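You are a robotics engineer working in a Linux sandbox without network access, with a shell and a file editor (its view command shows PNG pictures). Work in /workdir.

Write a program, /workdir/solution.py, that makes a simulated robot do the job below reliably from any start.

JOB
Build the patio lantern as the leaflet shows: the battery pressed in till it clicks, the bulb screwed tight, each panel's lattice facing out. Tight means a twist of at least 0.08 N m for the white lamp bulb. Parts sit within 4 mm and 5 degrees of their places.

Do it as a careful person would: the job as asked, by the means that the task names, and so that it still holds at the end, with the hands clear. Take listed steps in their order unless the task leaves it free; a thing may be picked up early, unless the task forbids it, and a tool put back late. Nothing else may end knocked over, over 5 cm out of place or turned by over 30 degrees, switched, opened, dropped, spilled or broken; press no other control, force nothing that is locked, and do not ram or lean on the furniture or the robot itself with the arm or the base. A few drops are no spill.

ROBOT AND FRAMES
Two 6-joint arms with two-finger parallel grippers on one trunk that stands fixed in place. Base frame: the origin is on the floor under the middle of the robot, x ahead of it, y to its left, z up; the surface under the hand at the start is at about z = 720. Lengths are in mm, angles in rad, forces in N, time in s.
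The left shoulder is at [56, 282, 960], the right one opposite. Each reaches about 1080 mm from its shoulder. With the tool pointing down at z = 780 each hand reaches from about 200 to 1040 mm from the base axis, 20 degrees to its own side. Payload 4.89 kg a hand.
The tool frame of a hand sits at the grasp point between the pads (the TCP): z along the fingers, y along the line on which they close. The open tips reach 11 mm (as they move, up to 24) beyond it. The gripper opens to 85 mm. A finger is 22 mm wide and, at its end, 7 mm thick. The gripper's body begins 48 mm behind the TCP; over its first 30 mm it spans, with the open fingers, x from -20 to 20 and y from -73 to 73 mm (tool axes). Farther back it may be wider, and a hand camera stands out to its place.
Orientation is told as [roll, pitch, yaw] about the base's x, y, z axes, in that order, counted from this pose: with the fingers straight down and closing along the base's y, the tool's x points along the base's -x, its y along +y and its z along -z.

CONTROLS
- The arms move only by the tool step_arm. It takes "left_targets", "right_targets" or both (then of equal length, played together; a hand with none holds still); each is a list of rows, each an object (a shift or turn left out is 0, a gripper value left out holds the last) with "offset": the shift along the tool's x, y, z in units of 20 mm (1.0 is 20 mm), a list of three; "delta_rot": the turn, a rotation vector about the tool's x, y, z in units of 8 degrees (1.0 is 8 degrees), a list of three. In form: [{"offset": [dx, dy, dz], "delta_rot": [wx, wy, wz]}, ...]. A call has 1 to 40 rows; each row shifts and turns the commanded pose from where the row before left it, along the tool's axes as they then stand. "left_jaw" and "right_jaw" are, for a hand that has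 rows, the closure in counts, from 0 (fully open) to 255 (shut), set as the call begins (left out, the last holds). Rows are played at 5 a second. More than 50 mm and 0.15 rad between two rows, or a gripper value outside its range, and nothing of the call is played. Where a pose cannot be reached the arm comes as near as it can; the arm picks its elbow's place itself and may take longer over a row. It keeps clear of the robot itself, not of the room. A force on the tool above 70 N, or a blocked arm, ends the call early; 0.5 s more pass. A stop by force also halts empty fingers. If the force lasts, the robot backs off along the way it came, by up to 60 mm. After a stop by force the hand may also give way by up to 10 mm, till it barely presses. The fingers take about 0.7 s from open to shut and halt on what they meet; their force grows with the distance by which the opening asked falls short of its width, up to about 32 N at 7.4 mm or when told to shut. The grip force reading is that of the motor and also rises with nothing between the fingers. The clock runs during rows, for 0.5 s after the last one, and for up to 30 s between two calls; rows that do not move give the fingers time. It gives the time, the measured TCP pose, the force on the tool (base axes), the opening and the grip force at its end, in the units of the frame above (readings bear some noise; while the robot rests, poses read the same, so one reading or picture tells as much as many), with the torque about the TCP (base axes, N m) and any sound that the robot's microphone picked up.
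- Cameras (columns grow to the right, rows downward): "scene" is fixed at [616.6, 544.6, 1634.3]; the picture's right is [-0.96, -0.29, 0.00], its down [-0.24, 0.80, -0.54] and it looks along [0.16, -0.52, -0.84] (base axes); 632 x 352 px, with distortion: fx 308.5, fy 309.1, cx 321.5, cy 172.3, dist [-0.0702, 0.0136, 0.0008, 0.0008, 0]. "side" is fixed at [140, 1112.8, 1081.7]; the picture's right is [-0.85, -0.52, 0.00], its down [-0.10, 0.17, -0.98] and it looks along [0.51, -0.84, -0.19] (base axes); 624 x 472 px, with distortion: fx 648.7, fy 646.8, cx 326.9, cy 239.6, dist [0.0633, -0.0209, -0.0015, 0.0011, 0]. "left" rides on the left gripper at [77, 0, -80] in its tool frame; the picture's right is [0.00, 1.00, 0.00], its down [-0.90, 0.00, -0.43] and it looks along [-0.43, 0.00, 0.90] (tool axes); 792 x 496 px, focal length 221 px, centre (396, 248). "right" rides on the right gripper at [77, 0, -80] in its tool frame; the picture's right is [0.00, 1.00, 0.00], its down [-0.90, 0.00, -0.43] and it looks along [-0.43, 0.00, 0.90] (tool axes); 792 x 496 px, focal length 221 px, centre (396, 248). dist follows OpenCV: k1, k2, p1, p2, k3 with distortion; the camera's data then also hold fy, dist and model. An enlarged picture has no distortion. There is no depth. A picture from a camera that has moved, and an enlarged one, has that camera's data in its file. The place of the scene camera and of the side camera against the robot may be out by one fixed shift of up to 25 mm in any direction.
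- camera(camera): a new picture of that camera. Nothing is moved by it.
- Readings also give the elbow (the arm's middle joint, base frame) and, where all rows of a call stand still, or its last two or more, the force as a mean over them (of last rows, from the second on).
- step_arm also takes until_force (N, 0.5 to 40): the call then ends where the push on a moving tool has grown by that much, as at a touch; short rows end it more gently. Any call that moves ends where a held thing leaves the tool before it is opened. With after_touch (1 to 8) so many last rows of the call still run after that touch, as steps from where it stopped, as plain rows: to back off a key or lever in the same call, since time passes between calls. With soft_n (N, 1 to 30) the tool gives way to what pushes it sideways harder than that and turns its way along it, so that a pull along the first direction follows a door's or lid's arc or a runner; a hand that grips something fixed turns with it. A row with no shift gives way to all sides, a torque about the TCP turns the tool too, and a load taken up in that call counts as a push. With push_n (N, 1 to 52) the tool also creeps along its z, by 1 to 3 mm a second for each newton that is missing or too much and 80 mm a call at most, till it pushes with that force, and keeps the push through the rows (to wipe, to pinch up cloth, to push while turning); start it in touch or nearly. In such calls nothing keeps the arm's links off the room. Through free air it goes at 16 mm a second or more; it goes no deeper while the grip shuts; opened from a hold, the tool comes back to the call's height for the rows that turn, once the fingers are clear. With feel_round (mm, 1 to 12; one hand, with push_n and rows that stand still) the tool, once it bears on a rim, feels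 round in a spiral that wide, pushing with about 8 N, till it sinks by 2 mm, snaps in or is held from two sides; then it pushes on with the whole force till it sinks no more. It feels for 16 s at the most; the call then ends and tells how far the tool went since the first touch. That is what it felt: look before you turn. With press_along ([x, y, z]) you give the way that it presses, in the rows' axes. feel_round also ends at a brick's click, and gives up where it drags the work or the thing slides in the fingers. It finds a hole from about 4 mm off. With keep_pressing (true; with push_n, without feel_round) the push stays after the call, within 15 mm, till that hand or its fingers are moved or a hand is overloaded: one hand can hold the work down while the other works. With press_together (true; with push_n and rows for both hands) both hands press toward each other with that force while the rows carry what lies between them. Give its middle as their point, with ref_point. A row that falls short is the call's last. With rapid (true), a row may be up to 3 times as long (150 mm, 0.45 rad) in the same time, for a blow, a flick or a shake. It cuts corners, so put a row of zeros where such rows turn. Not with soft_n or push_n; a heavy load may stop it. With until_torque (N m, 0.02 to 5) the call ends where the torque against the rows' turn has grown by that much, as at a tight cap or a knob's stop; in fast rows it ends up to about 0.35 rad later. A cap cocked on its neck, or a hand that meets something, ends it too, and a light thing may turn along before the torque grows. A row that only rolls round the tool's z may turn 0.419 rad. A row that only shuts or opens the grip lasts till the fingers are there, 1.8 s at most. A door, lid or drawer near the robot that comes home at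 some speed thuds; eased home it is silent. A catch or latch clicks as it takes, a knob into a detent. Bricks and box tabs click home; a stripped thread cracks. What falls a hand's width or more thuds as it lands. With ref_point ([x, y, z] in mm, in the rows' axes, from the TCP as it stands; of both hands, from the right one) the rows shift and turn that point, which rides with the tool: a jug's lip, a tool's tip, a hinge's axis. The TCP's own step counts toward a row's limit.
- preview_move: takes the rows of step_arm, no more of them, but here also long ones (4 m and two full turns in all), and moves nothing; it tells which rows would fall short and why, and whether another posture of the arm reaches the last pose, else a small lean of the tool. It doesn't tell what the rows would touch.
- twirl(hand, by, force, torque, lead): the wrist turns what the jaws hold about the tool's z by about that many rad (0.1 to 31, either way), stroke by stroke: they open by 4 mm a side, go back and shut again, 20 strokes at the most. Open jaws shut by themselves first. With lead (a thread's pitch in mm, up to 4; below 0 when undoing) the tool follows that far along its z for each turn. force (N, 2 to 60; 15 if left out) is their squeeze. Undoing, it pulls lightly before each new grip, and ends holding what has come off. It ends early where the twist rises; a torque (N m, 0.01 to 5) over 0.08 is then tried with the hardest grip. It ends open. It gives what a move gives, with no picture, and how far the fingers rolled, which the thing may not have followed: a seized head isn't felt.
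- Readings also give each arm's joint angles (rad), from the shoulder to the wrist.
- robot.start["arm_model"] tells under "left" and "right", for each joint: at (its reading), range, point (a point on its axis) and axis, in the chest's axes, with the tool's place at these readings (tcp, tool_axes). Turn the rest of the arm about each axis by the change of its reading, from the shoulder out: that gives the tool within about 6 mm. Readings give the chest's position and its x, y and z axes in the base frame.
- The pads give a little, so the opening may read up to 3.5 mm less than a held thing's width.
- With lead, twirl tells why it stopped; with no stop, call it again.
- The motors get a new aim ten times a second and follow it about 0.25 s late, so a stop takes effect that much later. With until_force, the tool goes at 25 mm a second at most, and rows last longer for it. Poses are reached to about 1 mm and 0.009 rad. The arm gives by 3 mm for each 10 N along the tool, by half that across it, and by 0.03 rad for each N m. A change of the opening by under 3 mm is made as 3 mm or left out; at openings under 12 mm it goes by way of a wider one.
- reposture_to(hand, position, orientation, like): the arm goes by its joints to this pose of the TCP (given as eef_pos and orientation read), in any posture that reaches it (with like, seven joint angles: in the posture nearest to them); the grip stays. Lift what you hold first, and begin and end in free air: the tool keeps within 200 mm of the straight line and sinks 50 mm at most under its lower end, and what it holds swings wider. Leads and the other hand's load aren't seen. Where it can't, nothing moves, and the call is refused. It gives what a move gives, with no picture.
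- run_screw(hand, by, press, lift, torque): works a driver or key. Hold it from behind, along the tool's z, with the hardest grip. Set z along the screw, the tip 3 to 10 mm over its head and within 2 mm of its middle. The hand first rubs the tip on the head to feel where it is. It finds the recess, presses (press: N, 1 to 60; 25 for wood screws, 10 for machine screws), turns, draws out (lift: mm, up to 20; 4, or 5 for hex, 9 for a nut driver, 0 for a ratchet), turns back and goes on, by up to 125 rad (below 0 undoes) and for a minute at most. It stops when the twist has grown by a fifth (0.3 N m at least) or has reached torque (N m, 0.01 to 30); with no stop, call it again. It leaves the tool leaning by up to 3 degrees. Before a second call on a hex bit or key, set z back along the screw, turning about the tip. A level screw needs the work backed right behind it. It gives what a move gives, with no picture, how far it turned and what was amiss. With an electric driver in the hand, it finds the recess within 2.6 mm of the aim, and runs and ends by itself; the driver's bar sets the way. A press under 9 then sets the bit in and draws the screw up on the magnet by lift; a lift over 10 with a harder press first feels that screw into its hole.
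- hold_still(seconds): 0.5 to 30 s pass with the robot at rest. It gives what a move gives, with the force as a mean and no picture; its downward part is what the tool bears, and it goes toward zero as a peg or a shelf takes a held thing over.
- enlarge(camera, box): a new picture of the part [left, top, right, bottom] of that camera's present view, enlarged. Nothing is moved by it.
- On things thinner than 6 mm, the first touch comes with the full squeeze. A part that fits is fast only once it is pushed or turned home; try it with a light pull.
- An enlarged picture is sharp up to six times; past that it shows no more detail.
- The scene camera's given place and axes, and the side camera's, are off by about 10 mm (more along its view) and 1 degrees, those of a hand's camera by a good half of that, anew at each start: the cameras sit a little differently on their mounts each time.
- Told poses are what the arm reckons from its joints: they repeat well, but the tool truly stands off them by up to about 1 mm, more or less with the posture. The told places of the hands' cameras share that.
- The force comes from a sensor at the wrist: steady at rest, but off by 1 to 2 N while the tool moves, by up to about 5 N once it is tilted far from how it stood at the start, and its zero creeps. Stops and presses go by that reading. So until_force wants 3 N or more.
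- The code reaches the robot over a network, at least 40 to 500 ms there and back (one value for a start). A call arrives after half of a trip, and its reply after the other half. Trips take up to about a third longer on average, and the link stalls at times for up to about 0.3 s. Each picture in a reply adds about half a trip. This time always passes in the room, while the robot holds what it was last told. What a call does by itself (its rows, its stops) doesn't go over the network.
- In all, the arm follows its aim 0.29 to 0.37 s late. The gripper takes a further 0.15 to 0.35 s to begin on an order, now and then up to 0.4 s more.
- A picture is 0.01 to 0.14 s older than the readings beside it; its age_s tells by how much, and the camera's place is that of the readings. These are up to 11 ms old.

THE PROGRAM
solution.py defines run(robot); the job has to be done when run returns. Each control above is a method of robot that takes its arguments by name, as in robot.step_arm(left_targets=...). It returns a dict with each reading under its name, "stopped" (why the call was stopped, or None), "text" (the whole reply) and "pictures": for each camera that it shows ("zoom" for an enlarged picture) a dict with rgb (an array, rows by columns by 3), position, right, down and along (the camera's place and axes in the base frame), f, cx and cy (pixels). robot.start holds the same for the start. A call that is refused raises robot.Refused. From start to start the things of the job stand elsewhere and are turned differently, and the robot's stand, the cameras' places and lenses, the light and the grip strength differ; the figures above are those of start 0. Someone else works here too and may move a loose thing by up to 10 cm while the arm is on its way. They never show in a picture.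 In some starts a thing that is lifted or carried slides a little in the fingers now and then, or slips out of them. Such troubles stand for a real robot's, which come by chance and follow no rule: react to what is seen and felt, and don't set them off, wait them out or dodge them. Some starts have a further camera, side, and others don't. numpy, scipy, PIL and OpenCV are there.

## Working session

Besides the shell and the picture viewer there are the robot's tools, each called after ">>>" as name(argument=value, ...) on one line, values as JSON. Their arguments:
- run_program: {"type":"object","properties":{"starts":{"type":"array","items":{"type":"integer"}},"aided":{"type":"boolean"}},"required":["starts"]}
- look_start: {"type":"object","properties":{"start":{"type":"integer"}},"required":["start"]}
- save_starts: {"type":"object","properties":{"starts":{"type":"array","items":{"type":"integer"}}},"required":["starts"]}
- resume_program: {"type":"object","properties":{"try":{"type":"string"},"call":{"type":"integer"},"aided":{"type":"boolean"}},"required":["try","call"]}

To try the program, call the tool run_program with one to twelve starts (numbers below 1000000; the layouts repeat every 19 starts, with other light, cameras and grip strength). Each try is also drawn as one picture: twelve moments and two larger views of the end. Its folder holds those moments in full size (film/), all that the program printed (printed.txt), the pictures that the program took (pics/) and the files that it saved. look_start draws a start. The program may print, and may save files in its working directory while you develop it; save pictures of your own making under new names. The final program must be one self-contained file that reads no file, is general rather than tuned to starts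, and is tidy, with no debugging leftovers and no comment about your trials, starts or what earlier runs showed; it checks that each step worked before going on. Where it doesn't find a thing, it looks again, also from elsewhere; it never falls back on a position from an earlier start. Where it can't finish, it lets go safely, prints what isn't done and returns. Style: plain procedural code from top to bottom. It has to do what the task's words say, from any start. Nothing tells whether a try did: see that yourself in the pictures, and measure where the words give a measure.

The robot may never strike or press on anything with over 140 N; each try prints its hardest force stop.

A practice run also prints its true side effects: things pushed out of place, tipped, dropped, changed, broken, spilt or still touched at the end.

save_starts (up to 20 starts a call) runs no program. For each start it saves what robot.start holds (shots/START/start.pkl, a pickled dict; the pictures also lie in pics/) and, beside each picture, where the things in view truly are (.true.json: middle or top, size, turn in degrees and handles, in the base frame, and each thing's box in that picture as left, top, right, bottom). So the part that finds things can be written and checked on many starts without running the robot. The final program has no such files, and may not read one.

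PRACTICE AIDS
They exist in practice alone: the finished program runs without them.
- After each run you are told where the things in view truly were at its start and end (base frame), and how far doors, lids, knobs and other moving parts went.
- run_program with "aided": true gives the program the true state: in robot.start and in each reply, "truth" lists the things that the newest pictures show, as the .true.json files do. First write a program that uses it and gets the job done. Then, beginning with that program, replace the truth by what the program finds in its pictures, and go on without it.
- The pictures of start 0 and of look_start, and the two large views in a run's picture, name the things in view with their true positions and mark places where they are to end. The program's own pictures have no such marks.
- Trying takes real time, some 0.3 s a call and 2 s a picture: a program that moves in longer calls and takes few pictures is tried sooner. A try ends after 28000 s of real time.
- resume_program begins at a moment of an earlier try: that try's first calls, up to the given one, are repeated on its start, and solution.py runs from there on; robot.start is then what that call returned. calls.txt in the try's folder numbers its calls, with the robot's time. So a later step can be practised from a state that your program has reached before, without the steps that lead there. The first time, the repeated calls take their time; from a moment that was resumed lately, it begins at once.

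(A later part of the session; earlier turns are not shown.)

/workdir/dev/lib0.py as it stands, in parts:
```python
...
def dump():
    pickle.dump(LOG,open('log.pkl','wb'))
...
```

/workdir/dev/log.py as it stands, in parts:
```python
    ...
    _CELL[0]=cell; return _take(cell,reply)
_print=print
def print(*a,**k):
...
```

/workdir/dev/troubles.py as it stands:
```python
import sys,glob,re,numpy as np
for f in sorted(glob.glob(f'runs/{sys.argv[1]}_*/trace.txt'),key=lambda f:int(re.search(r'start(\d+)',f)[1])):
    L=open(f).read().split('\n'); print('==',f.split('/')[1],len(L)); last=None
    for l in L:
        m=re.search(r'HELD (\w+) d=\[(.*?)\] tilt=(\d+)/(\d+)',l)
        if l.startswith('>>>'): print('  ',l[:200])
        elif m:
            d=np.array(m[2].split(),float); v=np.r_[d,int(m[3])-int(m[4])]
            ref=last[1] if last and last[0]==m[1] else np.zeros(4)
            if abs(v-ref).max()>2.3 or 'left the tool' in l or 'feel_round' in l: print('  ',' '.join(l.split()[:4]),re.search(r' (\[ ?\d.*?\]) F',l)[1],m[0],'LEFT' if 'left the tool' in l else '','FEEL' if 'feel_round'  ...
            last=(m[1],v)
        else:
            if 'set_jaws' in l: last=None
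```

>>> run_program(starts=[1,2,3,4,5,6,7,8,9,10], aided=true)

```text
start 1: the program ran to its end; ended at 547 s after 256 calls; force stops 0; side effects: none; picture: runs/012_start1/film.png
truly, at the start (base frame, mm): lantern base middle [711.0, 26.0, 743.0], turned 26.0 degrees; grooved post middle [888.0, -105.0, 808.0], turned -85.0 degrees; grooved post middle [894.0, -166.0, 808.0], turned -85.0 degrees; grooved post middle [899.0, -228.0, 808.0], turned -85.0 degrees; grooved post middle [905.0, -290.0, 808.0], turned -85.0 degrees; lattice panel middle [912.0, 309.0, 797.0], turned 0.0 degrees; lattice panel middle [912.0, 249.0, 797.0], turned 0.0 degrees; lattice panel middle [911.0, 189.0, 797.0], turned 0.0 degrees; lattice panel middle [911.0, 129.0, 797.0], turned 0.0 degrees; lantern roof middle [707.0, -349.0, 748.0], turned 106.0 degrees; green battery pack middle [661.0, 282.0, 731.0], turned -152.0 degrees; white lamp bulb middle [767.0, 482.0, 738.0], turned 110.0 degrees; post holder middle [897.0, -197.0, 737.0], turned 5.0 degrees
truly, at the end (base frame, mm): lantern base middle [711.0, 26.0, 743.0], turned 26.0 degrees; grooved post middle [789.0, -1.0, 812.0], turned -154.0 degrees; grooved post middle [738.0, 103.0, 812.0], turned -154.0 degrees; grooved post middle [684.0, -51.0, 812.0], turned 26.0 degrees; grooved post middle [634.0, 53.0, 812.0], turned 26.0 degrees; lattice panel middle [659.0, 2.0, 819.0], turned -64.0 degrees; lattice panel middle [686.0, 78.0, 819.0], turned -155.0 degrees; lattice panel middle [736.0, -25.0, 819.0], turned 26.0 degrees; lattice panel middle [764.0, 52.0, 819.0], turned 116.0 degrees; lantern roof middle [711.0, 26.0, 907.0], turned 116.0 degrees; green battery pack middle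 [725.0, -3.0, 752.0], turned 26.0 degrees; white lamp bulb middle [706.0, 37.0, 793.0], turned 86.0 degrees
  t=12 moved battery [57.7  6. ]
SETBACK the battery is not where it was
  t=19 moved battery [28.5  0. ]
SETBACK the battery is not where it was

start 2: the program ran to its end; ended at 511 s after 248 calls; force stops 0; side effects: lantern post1 is still touched; picture: runs/012_start2/film.png
truly, at the start (base frame, mm): lantern base middle [770.0, 17.0, 743.0], turned -91.0 degrees; grooved post middle [926.0, -168.0, 808.0], turned -83.0 degrees; grooved post middle [934.0, -230.0, 808.0], turned -83.0 degrees; grooved post middle [942.0, -291.0, 808.0], turned -83.0 degrees; grooved post middle [950.0, -353.0, 808.0], turned -83.0 degrees; lattice panel middle [908.0, 364.0, 797.0], turned -21.0 degrees; lattice panel middle [886.0, 308.0, 797.0], turned -21.0 degrees; lattice panel middle [864.0, 252.0, 797.0], turned -21.0 degrees; lattice panel middle [842.0, 196.0, 797.0], turned -21.0 degrees; lantern roof middle [742.0, -308.0, 748.0], turned -60.0 degrees; green battery pack middle [626.0, -42.0, 731.0], turned -123.0 degrees; white lamp bulb middle [928.0, 35.0, 738.0], turned -106.0 degrees; panel holder middle [877.0, 284.0, 734.0], turned -21.0 degrees
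truly, at the end (base frame, mm): lantern base middle [756.0, 16.0, 743.0], turned -93.0 degrees; grooved post middle [811.0, -45.0, 812.0], turned -93.0 degrees; grooved post middle [817.0, 71.0, 812.0], turned -92.0 degrees; grooved post middle [942.0, -291.0, 808.0], turned -83.0 degrees; grooved post middle [950.0, -353.0, 808.0], turned -83.0 degrees; lattice panel middle [908.0, 364.0, 797.0], turned -21.0 degrees; lattice panel middle [886.0, 308.0, 797.0], turned -21.0 degrees; lattice panel middle [864.0, 252.0, 797.0], turned -21.0 degrees; lattice panel middle [842.0, 196.0, 797.0], turned -21.0 degrees; lantern roof middle [742.0, -308.0, 748.0], turned -60.0 degrees; green battery pack middle [724.0, 18.0, 752.0], turned -93.0 degrees; white lamp bulb middle [768.0, 16.0, 793.0], turned 126.0 degrees; panel holder middle [877.0, 284.0, 734.0], turned -21.0 degrees; leaflet middle [1129.0, 63.0, 853.0], turned -95.0 degrees; post holder middle [938.0, -261.0, 737.0], turned 7.0 degrees
  t=160 moved bulb [ 75.2 178. ]
  t=188 moved bulb [46.8 90.3]
SETBACK the bulb could not be stood up
  t=230 moved bulb [46.6 90.1]
SETBACK the bulb could not be stood up
  t=265 moved bulb [45.2 92.3]
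SETBACK the bulb could not be stood up
  t=299 moved bulb [ 98.6 168. ]
SETBACK the bulb could not be stood up
  t=466 moved base [1. 3.]
SETBACK the post does not go in

start 3: the program ran to its end; ended at 312 s after 162 calls; force stops 0; side effects: none; picture: runs/012_start3/film.png
truly, at the start (base frame, mm): lantern base middle [754.0, 47.0, 743.0], turned 86.0 degrees; grooved post middle [857.0, -158.0, 808.0], turned -81.0 degrees; grooved post middle [867.0, -220.0, 808.0], turned -81.0 degrees; grooved post middle [876.0, -281.0, 808.0], turned -81.0 degrees; grooved post middle [885.0, -342.0, 808.0], turned -81.0 degrees; lattice panel middle [880.0, 432.0, 797.0], turned -4.0 degrees; lattice panel middle [876.0, 372.0, 797.0], turned -4.0 degrees; lattice panel middle [872.0, 312.0, 797.0], turned -4.0 degrees; lattice panel middle [868.0, 252.0, 797.0], turned -4.0 degrees; lantern roof middle [675.0, -254.0, 748.0], turned -112.0 degrees; green battery pack middle [705.0, 482.0, 731.0], turned -21.0 degrees; white lamp bulb middle [745.0, 398.0, 738.0], turned -50.0 degrees; post holder middle [871.0, -250.0, 737.0], turned 9.0 degrees
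truly, at the end (base frame, mm): lantern base middle [754.0, 47.0, 743.0], turned 86.0 degrees; grooved post middle [857.0, -158.0, 808.0], turned -81.0 degrees; grooved post middle [867.0, -220.0, 808.0], turned -81.0 degrees; grooved post middle [876.0, -281.0, 808.0], turned -81.0 degrees; grooved post middle [885.0, -342.0, 808.0], turned -81.0 degrees; lattice panel middle [880.0, 432.0, 797.0], turned -4.0 degrees; lattice panel middle [876.0, 372.0, 797.0], turned -4.0 degrees; lattice panel middle [872.0, 312.0, 797.0], turned -4.0 degrees; lattice panel middle [868.0, 252.0, 797.0], turned -4.0 degrees; lantern roof middle [675.0, -254.0, 748.0], turned -112.0 degrees; green battery pack middle [786.0, 44.0, 752.0], turned 87.0 degrees; white lamp bulb middle [564.0, 349.0, 737.0], turned 46.0 degrees; panel holder middle [874.0, 346.0, 734.0], turned -4.0 degrees
  t=27 moved base [ 2.1 11. ]
  t=130 moved bulb [ 75.6 179. ]
  t=160 moved bulb [40.3 90.4]
SETBACK the bulb could not be stood up
  t=198 moved bulb [29.3 90.2]
SETBACK the bulb could not be stood up
  t=235 moved bulb [47.7 92.9]
SETBACK the bulb could not be stood up
  t=273 moved bulb [39.9 93.4]
SETBACK the bulb could not be stood up
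  t=309 moved bulb [34.9 90.9]
SETBACK the bulb could not be stood up

start 4: the program ran to its end; ended at 95 s after 56 calls; force stops 0; side effects: none; picture: runs/012_start4/film.png
truly, at the start (base frame, mm): lantern base middle [738.0, -57.0, 743.0], turned -50.0 degrees; grooved post middle [854.0, -225.0, 808.0], turned -96.0 degrees; grooved post middle [847.0, -286.0, 808.0], turned -96.0 degrees; grooved post middle [840.0, -348.0, 808.0], turned -96.0 degrees; grooved post middle [833.0, -410.0, 808.0], turned -96.0 degrees; lattice panel middle [764.0, 353.0, 797.0], turned -22.0 degrees; lattice panel middle [741.0, 297.0, 797.0], turned -22.0 degrees; lattice panel middle [719.0, 242.0, 797.0], turned -22.0 degrees; lattice panel middle [696.0, 186.0, 797.0], turned -22.0 degrees; lantern roof middle [666.0, -390.0, 748.0], turned -28.0 degrees; green battery pack middle [561.0, 281.0, 731.0], turned -29.0 degrees; white lamp bulb middle [683.0, 104.0, 738.0], turned 72.0 degrees; panel holder middle [731.0, 273.0, 734.0], turned -22.0 degrees
truly, at the end (base frame, mm): lantern base middle [653.0, -109.0, 743.0], turned -51.0 degrees; grooved post middle [854.0, -225.0, 808.0], turned -96.0 degrees; grooved post middle [847.0, -286.0, 808.0], turned -96.0 degrees; grooved post middle [840.0, -348.0, 808.0], turned -96.0 degrees; grooved post middle [833.0, -410.0, 808.0], turned -96.0 degrees; lattice panel middle [764.0, 353.0, 797.0], turned -22.0 degrees; lattice panel middle [741.0, 297.0, 797.0], turned -22.0 degrees; lattice panel middle [719.0, 242.0, 797.0], turned -22.0 degrees; lattice panel middle [696.0, 186.0, 797.0], turned -22.0 degrees; lantern roof middle [666.0, -390.0, 748.0], turned -28.0 degrees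; green battery pack middle [561.0, 281.0, 731.0], turned -29.0 degrees; white lamp bulb middle [550.0, 90.0, 757.0], turned -30.0 degrees; post holder middle [843.0, -317.0, 737.0], turned -6.0 degrees
  t=46 moved base [72.4  1. ]
SETBACK the base is not where it was
  t=55 moved base [17.8  0. ]
SETBACK the base is not where it was
SETBACK there is no clear way for the left hand
SETBACK there is no clear way for the left hand
SETBACK there is no clear way for the left hand
SETBACK there is no clear way for the left hand
SETBACK there is no clear way for the left hand

start 5: the program ran to its end; ended at 499 s after 201 calls; force stops 0; side effects: none; picture: runs/012_start5/film.png
truly, at the start (base frame, mm): lantern base middle [679.0, -66.0, 743.0], turned -81.0 degrees; grooved post middle [893.0, -254.0, 808.0], turned -79.0 degrees; grooved post middle [905.0, -314.0, 808.0], turned -79.0 degrees; grooved post middle [917.0, -375.0, 808.0], turned -79.0 degrees; grooved post middle [929.0, -436.0, 808.0], turned -79.0 degrees; lattice panel middle [695.0, 296.0, 797.0], turned 23.0 degrees; lattice panel middle [719.0, 240.0, 797.0], turned 23.0 degrees; lattice panel middle [742.0, 185.0, 797.0], turned 23.0 degrees; lattice panel middle [765.0, 130.0, 797.0], turned 23.0 degrees; lantern roof middle [712.0, -454.0, 748.0], turned 81.0 degrees; green battery pack middle [935.0, 193.0, 731.0], turned 35.0 degrees; white lamp bulb middle [890.0, -135.0, 738.0], turned -132.0 degrees; panel holder middle [729.0, 216.0, 734.0], turned 23.0 degrees; post holder middle [911.0, -345.0, 737.0], turned 11.0 degrees
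truly, at the end (base frame, mm): lantern base middle [679.0, -66.0, 743.0], turned -81.0 degrees; grooved post middle [745.0, -115.0, 812.0], turned 9.0 degrees; grooved post middle [727.0, 0.0, 812.0], turned 9.0 degrees; grooved post middle [630.0, -132.0, 812.0], turned 9.0 degrees; grooved post middle [613.0, -17.0, 812.0], turned -81.0 degrees; lattice panel middle [695.0, 296.0, 797.0], turned 23.0 degrees; lattice panel middle [719.0, 240.0, 797.0], turned 23.0 degrees; lattice panel middle [742.0, 185.0, 797.0], turned 23.0 degrees; lattice panel middle [765.0, 130.0, 797.0], turned 23.0 degrees; lantern roof middle [712.0, -454.0, 748.0], turned 81.0 degrees; green battery pack middle [647.0, -71.0, 752.0], turned -81.0 degrees; white lamp bulb middle [691.0, -64.0, 793.0], turned 169.0 degrees
  t=15 moved battery [88.1  0. ]
SETBACK the battery is not where it was
  t=182 moved bulb [12.2  0. ]
SETBACK there is no clear way for the right hand
SETBACK there is no clear way for the right hand
SETBACK there is no clear way for the right hand
SETBACK there is no clear way for the right hand
SETBACK there is no clear way for the right hand

start 6: the program ran to its end; ended at 422 s after 185 calls; force stops 0; side effects: lantern panel3 is still touched; picture: runs/012_start6/film.png
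truly, at the start (base frame, mm): lantern base middle [735.0, 74.0, 743.0], turned -171.0 degrees; grooved post middle [840.0, -83.0, 808.0], turned -67.0 degrees; grooved post middle [864.0, -140.0, 808.0], turned -67.0 degrees; grooved post middle [889.0, -197.0, 808.0], turned -67.0 degrees; grooved post middle [913.0, -254.0, 808.0], turned -67.0 degrees; lattice panel middle [815.0, 436.0, 797.0], turned 10.0 degrees; lattice panel middle [825.0, 377.0, 797.0], turned 10.0 degrees; lattice panel middle [836.0, 318.0, 797.0], turned 10.0 degrees; lattice panel middle [847.0, 259.0, 797.0], turned 10.0 degrees; lantern roof middle [679.0, -215.0, 748.0], turned -94.0 degrees; green battery pack middle [636.0, 481.0, 731.0], turned 43.0 degrees; white lamp bulb middle [585.0, 248.0, 738.0], turned 14.0 degrees; panel holder middle [830.0, 352.0, 734.0], turned 10.0 degrees; post holder middle [877.0, -169.0, 737.0], turned 23.0 degrees
truly, at the end (base frame, mm): lantern base middle [735.0, 74.0, 743.0], turned -171.0 degrees; grooved post middle [801.0, 25.0, 812.0], turned 9.0 degrees; grooved post middle [783.0, 147.0, 813.0], turned 9.0 degrees; grooved post middle [687.0, 7.0, 812.0], turned 9.0 degrees; grooved post middle [670.0, 123.0, 812.0], turned -81.0 degrees; lattice panel middle [815.0, 436.0, 797.0], turned 10.0 degrees; lattice panel middle [825.0, 377.0, 797.0], turned 10.0 degrees; lattice panel middle [836.0, 318.0, 797.0], turned 10.0 degrees; lattice panel middle [789.0, 104.0, 943.0], turned 99.0 degrees; lantern roof middle [679.0, -215.0, 748.0], turned -94.0 degrees; green battery pack middle [730.0, 105.0, 752.0], turned 9.0 degrees; white lamp bulb middle [737.0, 62.0, 793.0], turned 102.0 degrees; leaflet middle [1085.0, 114.0,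 853.0], turned -93.0 degrees; post holder middle [877.0, -169.0, 737.0], turned 23.0 degrees; panel holder middle [830.0, 352.0, 734.0], turned 10.0 degrees
SETBACK the panel does not go in

start 7: the program ran to its end; ended at 554 s after 256 calls; force stops 0; side effects: none; picture: runs/012_start7/film.png
truly, at the start (base frame, mm): lantern base middle [799.0, 32.0, 743.0], turned 75.0 degrees; grooved post middle [793.0, -128.0, 808.0], turned -89.0 degrees; grooved post middle [795.0, -190.0, 808.0], turned -89.0 degrees; grooved post middle [796.0, -252.0, 808.0], turned -89.0 degrees; grooved post middle [798.0, -314.0, 808.0], turned -89.0 degrees; lattice panel middle [727.0, 389.0, 797.0], turned 15.0 degrees; lattice panel middle [743.0, 331.0, 797.0], turned 15.0 degrees; lattice panel middle [758.0, 273.0, 797.0], turned 15.0 degrees; lattice panel middle [774.0, 215.0, 797.0], turned 15.0 degrees; lantern roof middle [636.0, -300.0, 748.0], turned -103.0 degrees; green battery pack middle [579.0, 300.0, 731.0], turned -33.0 degrees; white lamp bulb middle [582.0, 420.0, 738.0], turned 61.0 degrees; post holder middle [796.0, -221.0, 737.0], turned 1.0 degrees; panel holder middle [749.0, 306.0, 734.0], turned 15.0 degrees
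truly, at the end (base frame, mm): lantern base middle [773.0, 31.0, 743.0], turned 84.0 degrees; grooved post middle [837.0, 83.0, 812.0], turned -6.0 degrees; grooved post middle [825.0, -33.0, 812.0], turned 174.0 degrees; grooved post middle [721.0, 94.0, 812.0], turned 175.0 degrees; grooved post middle [710.0, -21.0, 812.0], turned -96.0 degrees; lattice panel middle [716.0, 36.0, 819.0], turned -96.0 degrees; lattice panel middle [768.0, -27.0, 819.0], turned -6.0 degrees; lattice panel middle [778.0, 88.0, 819.0], turned 174.0 degrees; lattice panel middle [831.0, 25.0, 819.0], turned 84.0 degrees; lantern roof middle [773.0, 31.0, 907.0], turned -96.0 degrees; green battery pack middle [805.0, 27.0, 752.0], turned 84.0 degrees; white lamp bulb middle [761.0, 32.0, 793.0], turned -1.0 degrees
  t=27 moved base [ 3.6 12.1]

start 8: the program ran to its end; ended at 447 s after 196 calls; force stops 0; side effects: lantern panel3 is still touched; picture: runs/012_start8/film.png
truly, at the start (base frame, mm): lantern base middle [832.0, -62.0, 743.0], turned 81.0 degrees; grooved post middle [815.0, -276.0, 808.0], turned -69.0 degrees; grooved post middle [837.0, -334.0, 808.0], turned -69.0 degrees; grooved post middle [859.0, -392.0, 808.0], turned -69.0 degrees; grooved post middle [881.0, -450.0, 808.0], turned -69.0 degrees; lattice panel middle [805.0, 303.0, 797.0], turned -7.0 degrees; lattice panel middle [797.0, 244.0, 797.0], turned -7.0 degrees; lattice panel middle [789.0, 184.0, 797.0], turned -7.0 degrees; lattice panel middle [781.0, 125.0, 797.0], turned -7.0 degrees; lantern roof middle [638.0, -329.0, 748.0], turned -103.0 degrees; green battery pack middle [611.0, 243.0, 731.0], turned 144.0 degrees; white lamp bulb middle [633.0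, 133.0, 738.0], turned 54.0 degrees; panel holder middle [794.0, 218.0, 734.0], turned -7.0 degrees
truly, at the end (base frame, mm): lantern base middle [761.0, -46.0, 743.0], turned 93.0 degrees; grooved post middle [822.0, -101.0, 812.0], turned 2.0 degrees; grooved post middle [816.0, 15.0, 812.0], turned 3.0 degrees; grooved post middle [706.0, -107.0, 812.0], turned 2.0 degrees; grooved post middle [700.0, 8.0, 812.0], turned -87.0 degrees; lattice panel middle [804.0, 302.0, 797.0], turned -7.0 degrees; lattice panel middle [797.0, 242.0, 797.0], turned -7.0 degrees; lattice panel middle [789.0, 182.0, 797.0], turned -7.0 degrees; lattice panel middle [820.0, -43.0, 820.0], turned 93.0 degrees; lantern roof middle [638.0, -329.0, 748.0], turned -103.0 degrees; green battery pack middle [793.0, -45.0, 752.0], turned -86.0 degrees; white lamp bulb middle [749.0, -47.0, 793.0], turned -8.0 degrees; leaflet middle [1067.0, 15.0, 853.0], turned -93.0 degrees; panel holder middle [793.0, 216.0, 734.0], turned -7.0 degrees; post holder middle [848.0, -363.0, 737.0], turned 21.0 degrees
  t=29 moved base [3.5 0.2]
SETBACK the panel does not go in

start 9: the program ran to its end; ended at 638 s after 291 calls; force stops 0; side effects: none; picture: runs/012_start9/film.png
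truly, at the start (base frame, mm): lantern base middle [918.0, -27.0, 743.0], turned 161.0 degrees; grooved post middle [874.0, -212.0, 808.0], turned -69.0 degrees; grooved post middle [897.0, -270.0, 808.0], turned -69.0 degrees; grooved post middle [919.0, -328.0, 808.0], turned -69.0 degrees; grooved post middle [941.0, -386.0, 808.0], turned -69.0 degrees; lattice panel middle [864.0, 385.0, 797.0], turned 8.0 degrees; lattice panel middle [872.0, 326.0, 797.0], turned 8.0 degrees; lattice panel middle [880.0, 266.0, 797.0], turned 8.0 degrees; lattice panel middle [888.0, 207.0, 797.0], turned 8.0 degrees; lantern roof middle [687.0, -89.0, 748.0], turned 113.0 degrees; green battery pack middle [660.0, 106.0, 731.0], turned -19.0 degrees; white lamp bulb middle [672.0, 332.0, 738.0], turned 118.0 degrees; panel holder middle [876.0, 300.0, 734.0], turned 8.0 degrees
truly, at the end (base frame, mm): lantern base middle [772.0, 47.0, 743.0], turned 134.0 degrees; grooved post middle [854.0, 46.0, 812.0], turned 44.0 degrees; grooved post middle [773.0, 129.0, 812.0], turned 44.0 degrees; grooved post middle [770.0, -35.0, 812.0], turned 44.0 degrees; grooved post middle [690.0, 49.0, 812.0], turned -46.0 degrees; lattice panel middle [730.0, 7.0, 819.0], turned -47.0 degrees; lattice panel middle [732.0, 89.0, 819.0], turned -136.0 degrees; lattice panel middle [813.0, 5.0, 819.0], turned 44.0 degrees; lattice panel middle [814.0, 87.0, 819.0], turned 134.0 degrees; lantern roof middle [772.0, 47.0, 907.0], turned 134.0 degrees; green battery pack middle [795.0, 69.0, 752.0], turned -47.0 degrees; white lamp bulb middle [763.0, 39.0, 793.0], turned -11.0 degrees
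  t=118 moved base [15.4 14.9]
SETBACK the base did not come along all the way

start 10: the program ran to its end; ended at 176 s after 80 calls; force stops 0; side effects: none; picture: runs/012_start10/film.png
truly, at the start (base frame, mm): lantern base middle [844.0, -37.0, 743.0], turned 56.0 degrees; grooved post middle [859.0, -238.0, 808.0], turned -67.0 degrees; grooved post middle [883.0, -295.0, 808.0], turned -67.0 degrees; grooved post middle [908.0, -352.0, 808.0], turned -67.0 degrees; grooved post middle [932.0, -409.0, 808.0], turned -67.0 degrees; lattice panel middle [832.0, 313.0, 797.0], turned -6.0 degrees; lattice panel middle [826.0, 254.0, 797.0], turned -6.0 degrees; lattice panel middle [820.0, 194.0, 797.0], turned -6.0 degrees; lattice panel middle [814.0, 134.0, 797.0], turned -6.0 degrees; lantern roof middle [695.0, -288.0, 748.0], turned -84.0 degrees; green battery pack middle [629.0, 82.0, 731.0], turned 124.0 degrees; white lamp bulb middle [630.0, -27.0, 738.0], turned -99.0 degrees; panel holder middle [823.0, 228.0, 734.0], turned -6.0 degrees; post holder middle [896.0, -323.0, 737.0], turned 23.0 degrees
truly, at the end (base frame, mm): lantern base middle [721.0, -34.0, 743.0], turned 43.0 degrees; grooved post middle [859.0, -238.0, 808.0], turned -67.0 degrees; grooved post middle [883.0, -295.0, 808.0], turned -67.0 degrees; grooved post middle [908.0, -352.0, 808.0], turned -67.0 degrees; grooved post middle [932.0, -409.0, 808.0], turned -67.0 degrees; lattice panel middle [832.0, 313.0, 797.0], turned -6.0 degrees; lattice panel middle [826.0, 254.0, 797.0], turned -6.0 degrees; lattice panel middle [820.0, 194.0, 797.0], turned -6.0 degrees; lattice panel middle [814.0, 134.0, 797.0], turned -6.0 degrees; lantern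 roof middle [695.0, -288.0, 748.0], turned -84.0 degrees; green battery pack middle [610.0, 151.0, 738.0], turned -180.0 degrees; white lamp bulb middle [640.0, 300.0, 757.0], turned 29.0 degrees; panel holder middle [823.0, 228.0, 734.0], turned -6.0 degrees
  t=84 moved base [ 6.9 11.6]
SETBACK the base did not come along all the way
SETBACK there is no clear way for the left hand
SETBACK there is no clear way for the left hand
SETBACK there is no clear way for the left hand
SETBACK there is no clear way for the left hand
SETBACK there is no clear way for the left hand
```

```bash
cd /workdir; python3 dev/troubles.py 012 | grep -v ">>>" | cut -c1-150
```

```text
== 012_start1 261
   140 t=320 r install/lower_in [684.7 -50.5 880.3] HELD post d=[-0.5 -0.6  0.1] tilt=0/0  FEEL
== 012_start2 260
   102 t=180 l set_down/carry/travel [645.1 260.  962.5] HELD bulb d=[-0.9  0.2 -0.2] tilt=179/0  
   120 t=219 l set_down/carry/travel [641.8 318.6 955.7] HELD bulb d=[-1.1 -0.  -0.3] tilt=153/27  
   121 t=221 l set_down/carry/travel [646.4 307.6 961.4] HELD bulb d=[-0.7 -0.3 -0.4] tilt=179/0  
   139 t=256 l set_down/carry/travel [649.3 234.4 961.4] HELD bulb d=[-1.4  1.2 -0.2] tilt=178/0  
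   157 t=290 l set_down/carry/travel [646.8 260.2 962.4] HELD bulb d=[-0.8  0.3  0.5] tilt=178/0  
   229 t=486 r pick_up/go/glide [ 934.  -230.4  926. ] HELD post d=[2.1 0.3 8.7] tilt=0/0  
== 012_start3 175
   81 t=152 l set_down/carry/travel [648.5 263.8 961.8] HELD bulb d=[-2.1 -1.  -0.6] tilt=179/0  
   99 t=189 l set_down/carry/travel [618.3 294.9 962.1] HELD bulb d=[-1.9 -0.1 -0.6] tilt=179/0  
   117 t=226 l set_down/carry/travel [619.3 295.8 960.8] HELD bulb d=[-1.3 -0.2 -1. ] tilt=178/0  
   135 t=263 l set_down/carry/travel [609.7 345.2 957.8] HELD bulb d=[-0.7  0.7 -0.7] tilt=166/15  
   136 t=265 l set_down/carry/travel [614.9 340.3 961.5] HELD bulb d=[-1.   0.6 -0.4] tilt=178/0  
   154 t=300 l set_down/carry/travel [620.4 293.8 961.6] HELD bulb d=[-1.7 -1.4 -0.9] tilt=178/0  
== 012_start4 66
== 012_start5 210
== 012_start6 187
   167 t=399 l install/lower_in [790.7  82.4 944.2] HELD panel d=[-4.   0.5 -0.5] tilt=3/2  FEEL
   171 t=405 l install/line_up/travel [ 791.9   83.2 1047.7] HELD panel d=[-2.1  0.8 -0.9] tilt=4/0  
   176 t=412 l install/lower_in/glide [ 792.    82.6 1007.5] HELD panel d=[-13.1   0.8  -4.1] tilt=18/0  
   185 t=422 l install/lower_in/glide [791.7  82.7 997.4] HELD panel d=[-22.1   0.3 -10.1] tilt=32/1  
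== 012_start7 258
   15 t=23 l place_base/drag_base/glide [759.2  31.6 773.5] HELD base d=[-3.  -2.   1.1] tilt=0/0  
   125 t=303 r install/lower_in [825.  -33.5 880.4] HELD post d=[ 0.3 -1.3  0.2] tilt=0/0  FEEL
   159 t=363 r install/lower_in [710.7 -21.2 879.9] HELD post d=[-0.2  0.8  0.4] tilt=0/0  FEEL
== 012_start8 199
   15 t=24 r place_base/drag_base/glide [747.9 -49.4 773.2] HELD base d=[-3.7 -0.4  0.8] tilt=0/0  
   46 t=88 l install/carry/travel [578.1 299.  957.9] HELD battery d=[-0.7 -0.1  4.7] tilt=1/1  
   52 t=101 l install/lower_in [793.7 -45.3 787.3] HELD battery d=[ 0.  -0.6  4.1] tilt=0/1  FEEL
   174 t=405 r install/carry/travel [ 819.6  -42.8 1045.6] HELD panel d=[ 0.1 -0.3  3. ] tilt=0/0  
== 012_start9 294
   64 t=115 r place_base/drag_base/glide [747.7  34.9 774.3] HELD base d=[-15.1  -2.4   2.9] tilt=0/0  
   194 t=438 r install/lower_in [690.4  48.7 879.4] HELD post d=[-0.6 -1.2 -0.5] tilt=0/1  FEEL
== 012_start10 88
   34 t=80 r place_base/drag_base/glide [734.9 -27.9 773.4] HELD base d=[-7.9  0.6  1.3] tilt=0/1  
```

```bash
cd /workdir && sed -n '152,170p' runs/012_start6/trace.txt | sed -e 's/the force on the tool changed by as much as was asked.*/force/' | cut -c1-260; echo; sed -n '128,146p' runs/012_start6/trace.txt | grep lower_in | cut -c1-200; grep lower_in runs/012_start6/trace.txt | grep post | cut -c1-170;  sed -n '226,240p' runs/012_start2/trace.txt | cut -c1-170; sed -n 138,142p runs/012_start1/trace.txt | cut -c1-400
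```

```text
152 t=364 r travel/settle/glide 1  [ 470.1 -539.4 1079.7] F [-0.3  0.3  0.9] o 42.4  
153 t=368 l pick_up/reach_for/travel 18 {'left_jaw': 170} [848.1 252.4 936. ] F [-0.5 -0.3 -0.5] o 28.3  
154 t=369 l pick_up/reach_for/travel 1  [846.7 252.9 912.7] F [-1.   0.   0.2] o 28.3  
155 reach_for/look_at/truths camera {'camera': 'left'}
156 t=370 l reach_for/go/glide 1  [847.5 254.  897.6] F [-0.6 -0.2  0.1] o 28.3  
157 t=372 l install/pick_up/glide 7 {'until_force': 8} [848.  256.3 861.9] F [-0.6 -0.2  0. ] o 28.3  
158 t=374 l pick_up/close_on/set_jaws 2 {'left_jaw': 255} [848.1 256.2 862. ] F [-0.5 -0.2  0.1] o 4.4  
159 t=376 l pick_up/go/glide 5  [847.8 252.8 912.3] F [-0.5  0.  -0.6] o 4.4 HELD panel d=[-0.4  0.4 -0.3] tilt=3/3 
160 t=378 l install/carry/travel 4  [ 847.8  252.9 1055.8] F [-0.3  0.  -0.7] o 4.4 HELD panel d=[0.5 0.4 0.2] tilt=3/3 
161 t=384 l install/carry/travel 30  [ 791.3   83.1 1046.1] F [-0.3  0.  -0.3] o 4.4 HELD panel d=[-0.3  1.2  0.4] tilt=0/0 
162 t=385 l install/carry/travel 1  [ 791.4   83.2 1033.9] F [-0.5 -0.4  0. ] o 4.4 HELD panel d=[-0.1  0.4  0.2] tilt=0/0 
163 look_at_load/look_at/truths camera {'camera': 'left'}
164 t=386 l line_up/go/glide 1  [ 791.3   83.3 1033.7] F [-0.5 -0.4 -0.2] o 4.4 HELD panel d=[-0.   1.3  0. ] tilt=0/1 
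165 t=387 l go/settle/glide 1  [ 791.2   83.2 1033.7] F [-0.6 -0.4 -0.6] o 4.4 HELD panel d=[0.5 0.5 0. ] tilt=0/0 
166 t=390 l install/lower_in/glide 11 {'until_force': 5} [ 791.4   83.1 1024. ] F [-0.3 -0.3  0.5] o 4.4 HELD panel d=[-0.5  0.5  0.3] tilt=1/0 ["stopped in row 9 (left hand): force
167 t=399 l install/lower_in 2 {'push_n': 8, 'feel_round': 4} [790.7  82.4 944.2] F [-0.2 -0.1  0.1] o 4.4 HELD panel d=[-4.   0.5 -0.5] tilt=3/2 ['the left tool went since the first touch: [-0.4, -0.8, -79.3]']
168 t=402 l install/lower_in/glide 13 {'until_force': 10} [790.9  82.6 889. ] F [ 0.5 -0.8 -1.8] o 4.4 HELD panel d=[-2.2  0.5 -0.7] tilt=2/2 ["stopped in row 13 (left hand): force
169 look_at_load/look_at/truths camera {'camera': 'left'}
170 t=404 l install/line_up/travel 5  [ 790.2   82.3 1058.2] F [-0.1 -0.7 -0.4] o 4.4 HELD panel d=[-2.2  0.3 -0.5] tilt=2/2 

128 t=323 r install/lower_in/glide 11 {'until_force': 5} [686.7   8.3 884.3] F [-0.1  1.2  1. ] o 20.0 HELD post d=[0.9 0.4 0.3] tilt=0/0 
129 t=324 r install/lower_in/glide 2 {'until_force': 10} [687.3   8.3 880.1] F [-1.3  0.9  8.2] o 20.0 HELD post d=[0.7 0.2 0.1] tilt=0/0 
146 t=351 r install/lower_in/glide 11 {'until_force': 5} [669.1 122.1 885.9] F [0.1 0.  0. ] o 20.0 HELD post d=[ 0.4 -0.3 -0.1] tilt=0/0 
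93 t=259 r install/lower_in/glide 11 {'until_force': 5} [801.2  26.7 892.8] F [ 0.1 -0.6  0.6] o 20.0 HELD post d=[ 0.3  0.4 -0.1] tilt=0/0 ["stopped in row 10 (right han
94 t=261 r install/lower_in/glide 4 {'until_force': 10} [801.5  26.6 879.8] F [-0.7 -1.3  6.1] o 20.0 HELD post d=[ 0.7  0.5 -0.1] tilt=0/0 
110 t=290 r install/lower_in/glide 11 {'until_force': 5} [783.2 140.8 884.7] F [ 0.5 -1.4  0.4] o 20.0 HELD post d=[-0.4  0.3  0.1] tilt=0/0 
111 t=291 r install/lower_in/glide 2 {'until_force': 10} [783.6 140.9 879.8] F [ 0.1 -1.4  5.1] o 20.0 HELD post d=[-0.   0.3  0.1] tilt=0/0 
128 t=323 r install/lower_in/glide 11 {'until_force': 5} [686.7   8.3 884.3] F [-0.1  1.2  1. ] o 20.0 HELD post d=[0.9 0.4 0.3] tilt=0/0 
129 t=324 r install/lower_in/glide 2 {'until_force': 10} [687.3   8.3 880.1] F [-1.3  0.9  8.2] o 20.0 HELD post d=[0.7 0.2 0.1] tilt=0/0 
146 t=351 r install/lower_in/glide 11 {'until_force': 5} [669.1 122.1 885.9] F [0.1 0.  0. ] o 20.0 HELD post d=[ 0.4 -0.3 -0.1] tilt=0/0 
147 t=352 r install/lower_in/glide 2 {'until_force': 10} [669.6 122.4 879.9] F [-1.7 -0.6  4.9] o 20.0 HELD post d=[-0.3  0.3 -0.1] tilt=0/0 
216 look_at_load/look_at/truths camera {'camera': 'right'}
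217 t=468 r line_up/go/glide 1  [811.7 -44.5 905.6] F [-0.6  1.6 -0.3] o 20.0 HELD post d=[ 0.3  0.3 -0.3] tilt=0/0 
218 t=471 r install/lower_in/glide 11 {'until_force': 5} [812.2 -45.1 884.5] F [-0.8  1.5  0.3] o 20.0 HELD post d=[ 0.7 -0.1 -0.4] tilt=0/0 
219 t=472 r install/lower_in/glide 2 {'until_force': 10} [812.5 -44.9 879.9] F [-1.7  1.3  6.8] o 20.0 HELD post d=[ 0.  -0.2  0.1] tilt=0/0 
220 t=474 r install/let_go/set_jaws 2 {'right_jaw': 129} [812.4 -45.  880. ] F [-0.6  1.9  0.8] o 42.0  
221 t=476 r let_go/go/glide 5  [812.7 -45.4 924.7] F [-0.9  1.5  0.3] o 42.0  
222 t=477 r pick_up/reach_for/travel 1  [812.9 -44.9 936.9] F [-0.8  1.9  0.1] o 42.0  
223 t=479 r pick_up/reach_for/travel 7 {'right_jaw': 123} [ 934.5 -230.   938.1] F [-1.2  1.7  0.5] o 44.7  
224 t=480 r pick_up/reach_for/travel 1  [ 934.4 -230.2  926.6] F [-0.8  1.3  1. ] o 44.7  
225 reach_for/look_at/truths camera {'camera': 'right'}
226 t=481 r reach_for/go/glide 1  [ 934.6 -230.1  911.5] F [-0.8  1.8  1.6] o 44.7  
227 t=483 r install/pick_up/glide 7 {'until_force': 8} [ 934.4 -230.1  876.1] F [-0.9  1.8  1.1] o 44.7  
228 t=484 r pick_up/close_on/set_jaws 2 {'right_jaw': 255} [ 934.4 -230.2  876.1] F [-1.1  1.7  0.9] o 20.0  
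229 t=486 r pick_up/go/glide 5  [ 934.  -230.4  926. ] F [-0.6  2.1 -0.3] o 20.0 HELD post d=[2.1 0.3 8.7] tilt=0/0 
230 t=488 r install/carry/travel 4  [ 934.6 -230.1 1057.8] F [-1.1  2.1  0. ] o 20.0 HELD post d=[ 1.9 -0.1  9.5] tilt=0/0 
134 t=310 r install/carry/travel 21  [ 683.4  -50.7 1060.3] F [-0.5 -0.1 -0.8] o 19.9 HELD post d=[-0.3 -0.8  0.1] tilt=0/0 
135 t=312 r install/carry/travel 5  [684.2 -51.3 904.4] F [-0.2  0.1 -0.6] o 19.9 HELD post d=[0.  0.1 0.2] tilt=0/0 
136 t=313 r travel/settle/glide 1  [684.6 -52.8 906.7] F [-0.7  0.4 -0.6] o 19.9 HELD post d=[-0.4 -0.6  0.5] tilt=0/0 
137 look_at_load/look_at/truths camera {'camera': 'right'}
138 t=314 r line_up/go/glide 1  [684.6 -52.7 906.6] F [-0.4  0.5 -0.8] o 19.9 HELD post d=[-0.8  0.2  0.4] tilt=0/0 
```

```bash
cd /workdir && df -h . | tail -1; du -sh runs; for s in 4 5 10; do grep -v ">>>" runs/012_start$s/trace.txt | tail -13 | head -4 | cut -c1-150; echo; done
python3 - <<'E'
s=open('/workdir/dev/log.py').read()
s=s.replace("_print=print",'''_route=route; _NR=[0]
def _state(cell):
    import copy
    return copy.deepcopy(SimpleNamespace(**{k:({a:b for a,b in v.items() if a not in('pictures','arm_model','text')} if k=='reading' else v) for k,v in vars(cell).items() if k!='robot'}))
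def route(cell,*a):
    r=_route(cell,*a)
    if r is None and _NR[0]<6 and len(a)<=5:
        _NR[0]+=1; pickle.dump((_state(cell),a),open(f'route{_NR[0]}.pkl','wb'))
    return r
_print=print''')
open('/workdir/dev/log.py','w').write(s)
E
cat src/p1_model.py src/p2_motion.py src/p4_steps.py dev/aid.py dev/log.py > solution.py
```

```text
/dev/vda        252G  2.1G   80G   3% /
609M	runs
44 t=77 l drag_base/let_go/set_jaws 2 {'left_jaw': 70} [ 662.  -101.3  772.9] F [0.1 0.2 0.2] o 62.3  
45 t=78 l let_go/go/glide 4  [ 662.1 -101.1  817.6] F [-0.3  0.2 -0.4] o 62.3  
46 drag_base/look_at/truths camera {'camera': 'left'}
47 t=81 l let_go/set_jaws 2 {'left_jaw': 2} [ 662.2 -101.2  817.8] F [-0.5  0.1 -0.6] o 84.3  

189 t=478 r install/lower_in/glide 2 {'until_force': 10} [614.2 -18.3 879.2] F [-0.2 -0.2  2.1] o 19.8 HELD post d=[ 0.9 -0.  -0.6] tilt=0/0 
190 t=480 r install/let_go/set_jaws 2 {'right_jaw': 130} [614.1 -18.3 877.9] F [ 0.5 -0.3  0. ] o 42.2  
191 t=482 r let_go/go/glide 4  [614.4 -19.  923.4] F [ 0.5  0.2 -0.1] o 42.2  
192 t=483 r let_go/set_jaws 2 {'right_jaw': 62} [614.5 -19.1 924. ] F [ 0.6  0.2 -0.2] o 64.3  

68 t=156 l set_down/let_go/set_jaws 2 {'left_jaw': 9} [609.3 136.1 745.5] F [2.7 1.4 1.1] o 82.1  
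69 t=158 l let_go/go/glide 4  [609.  136.4 790.2] F [3.5 2.3 0.9] o 82.1  
70 set_down/look_at/truths camera {'camera': 'left'}
71 t=161 l let_go/set_jaws 2 {'left_jaw': 0} [609.  136.4 790.2] F [3.6 1.9 0.9] o 85.1  
```

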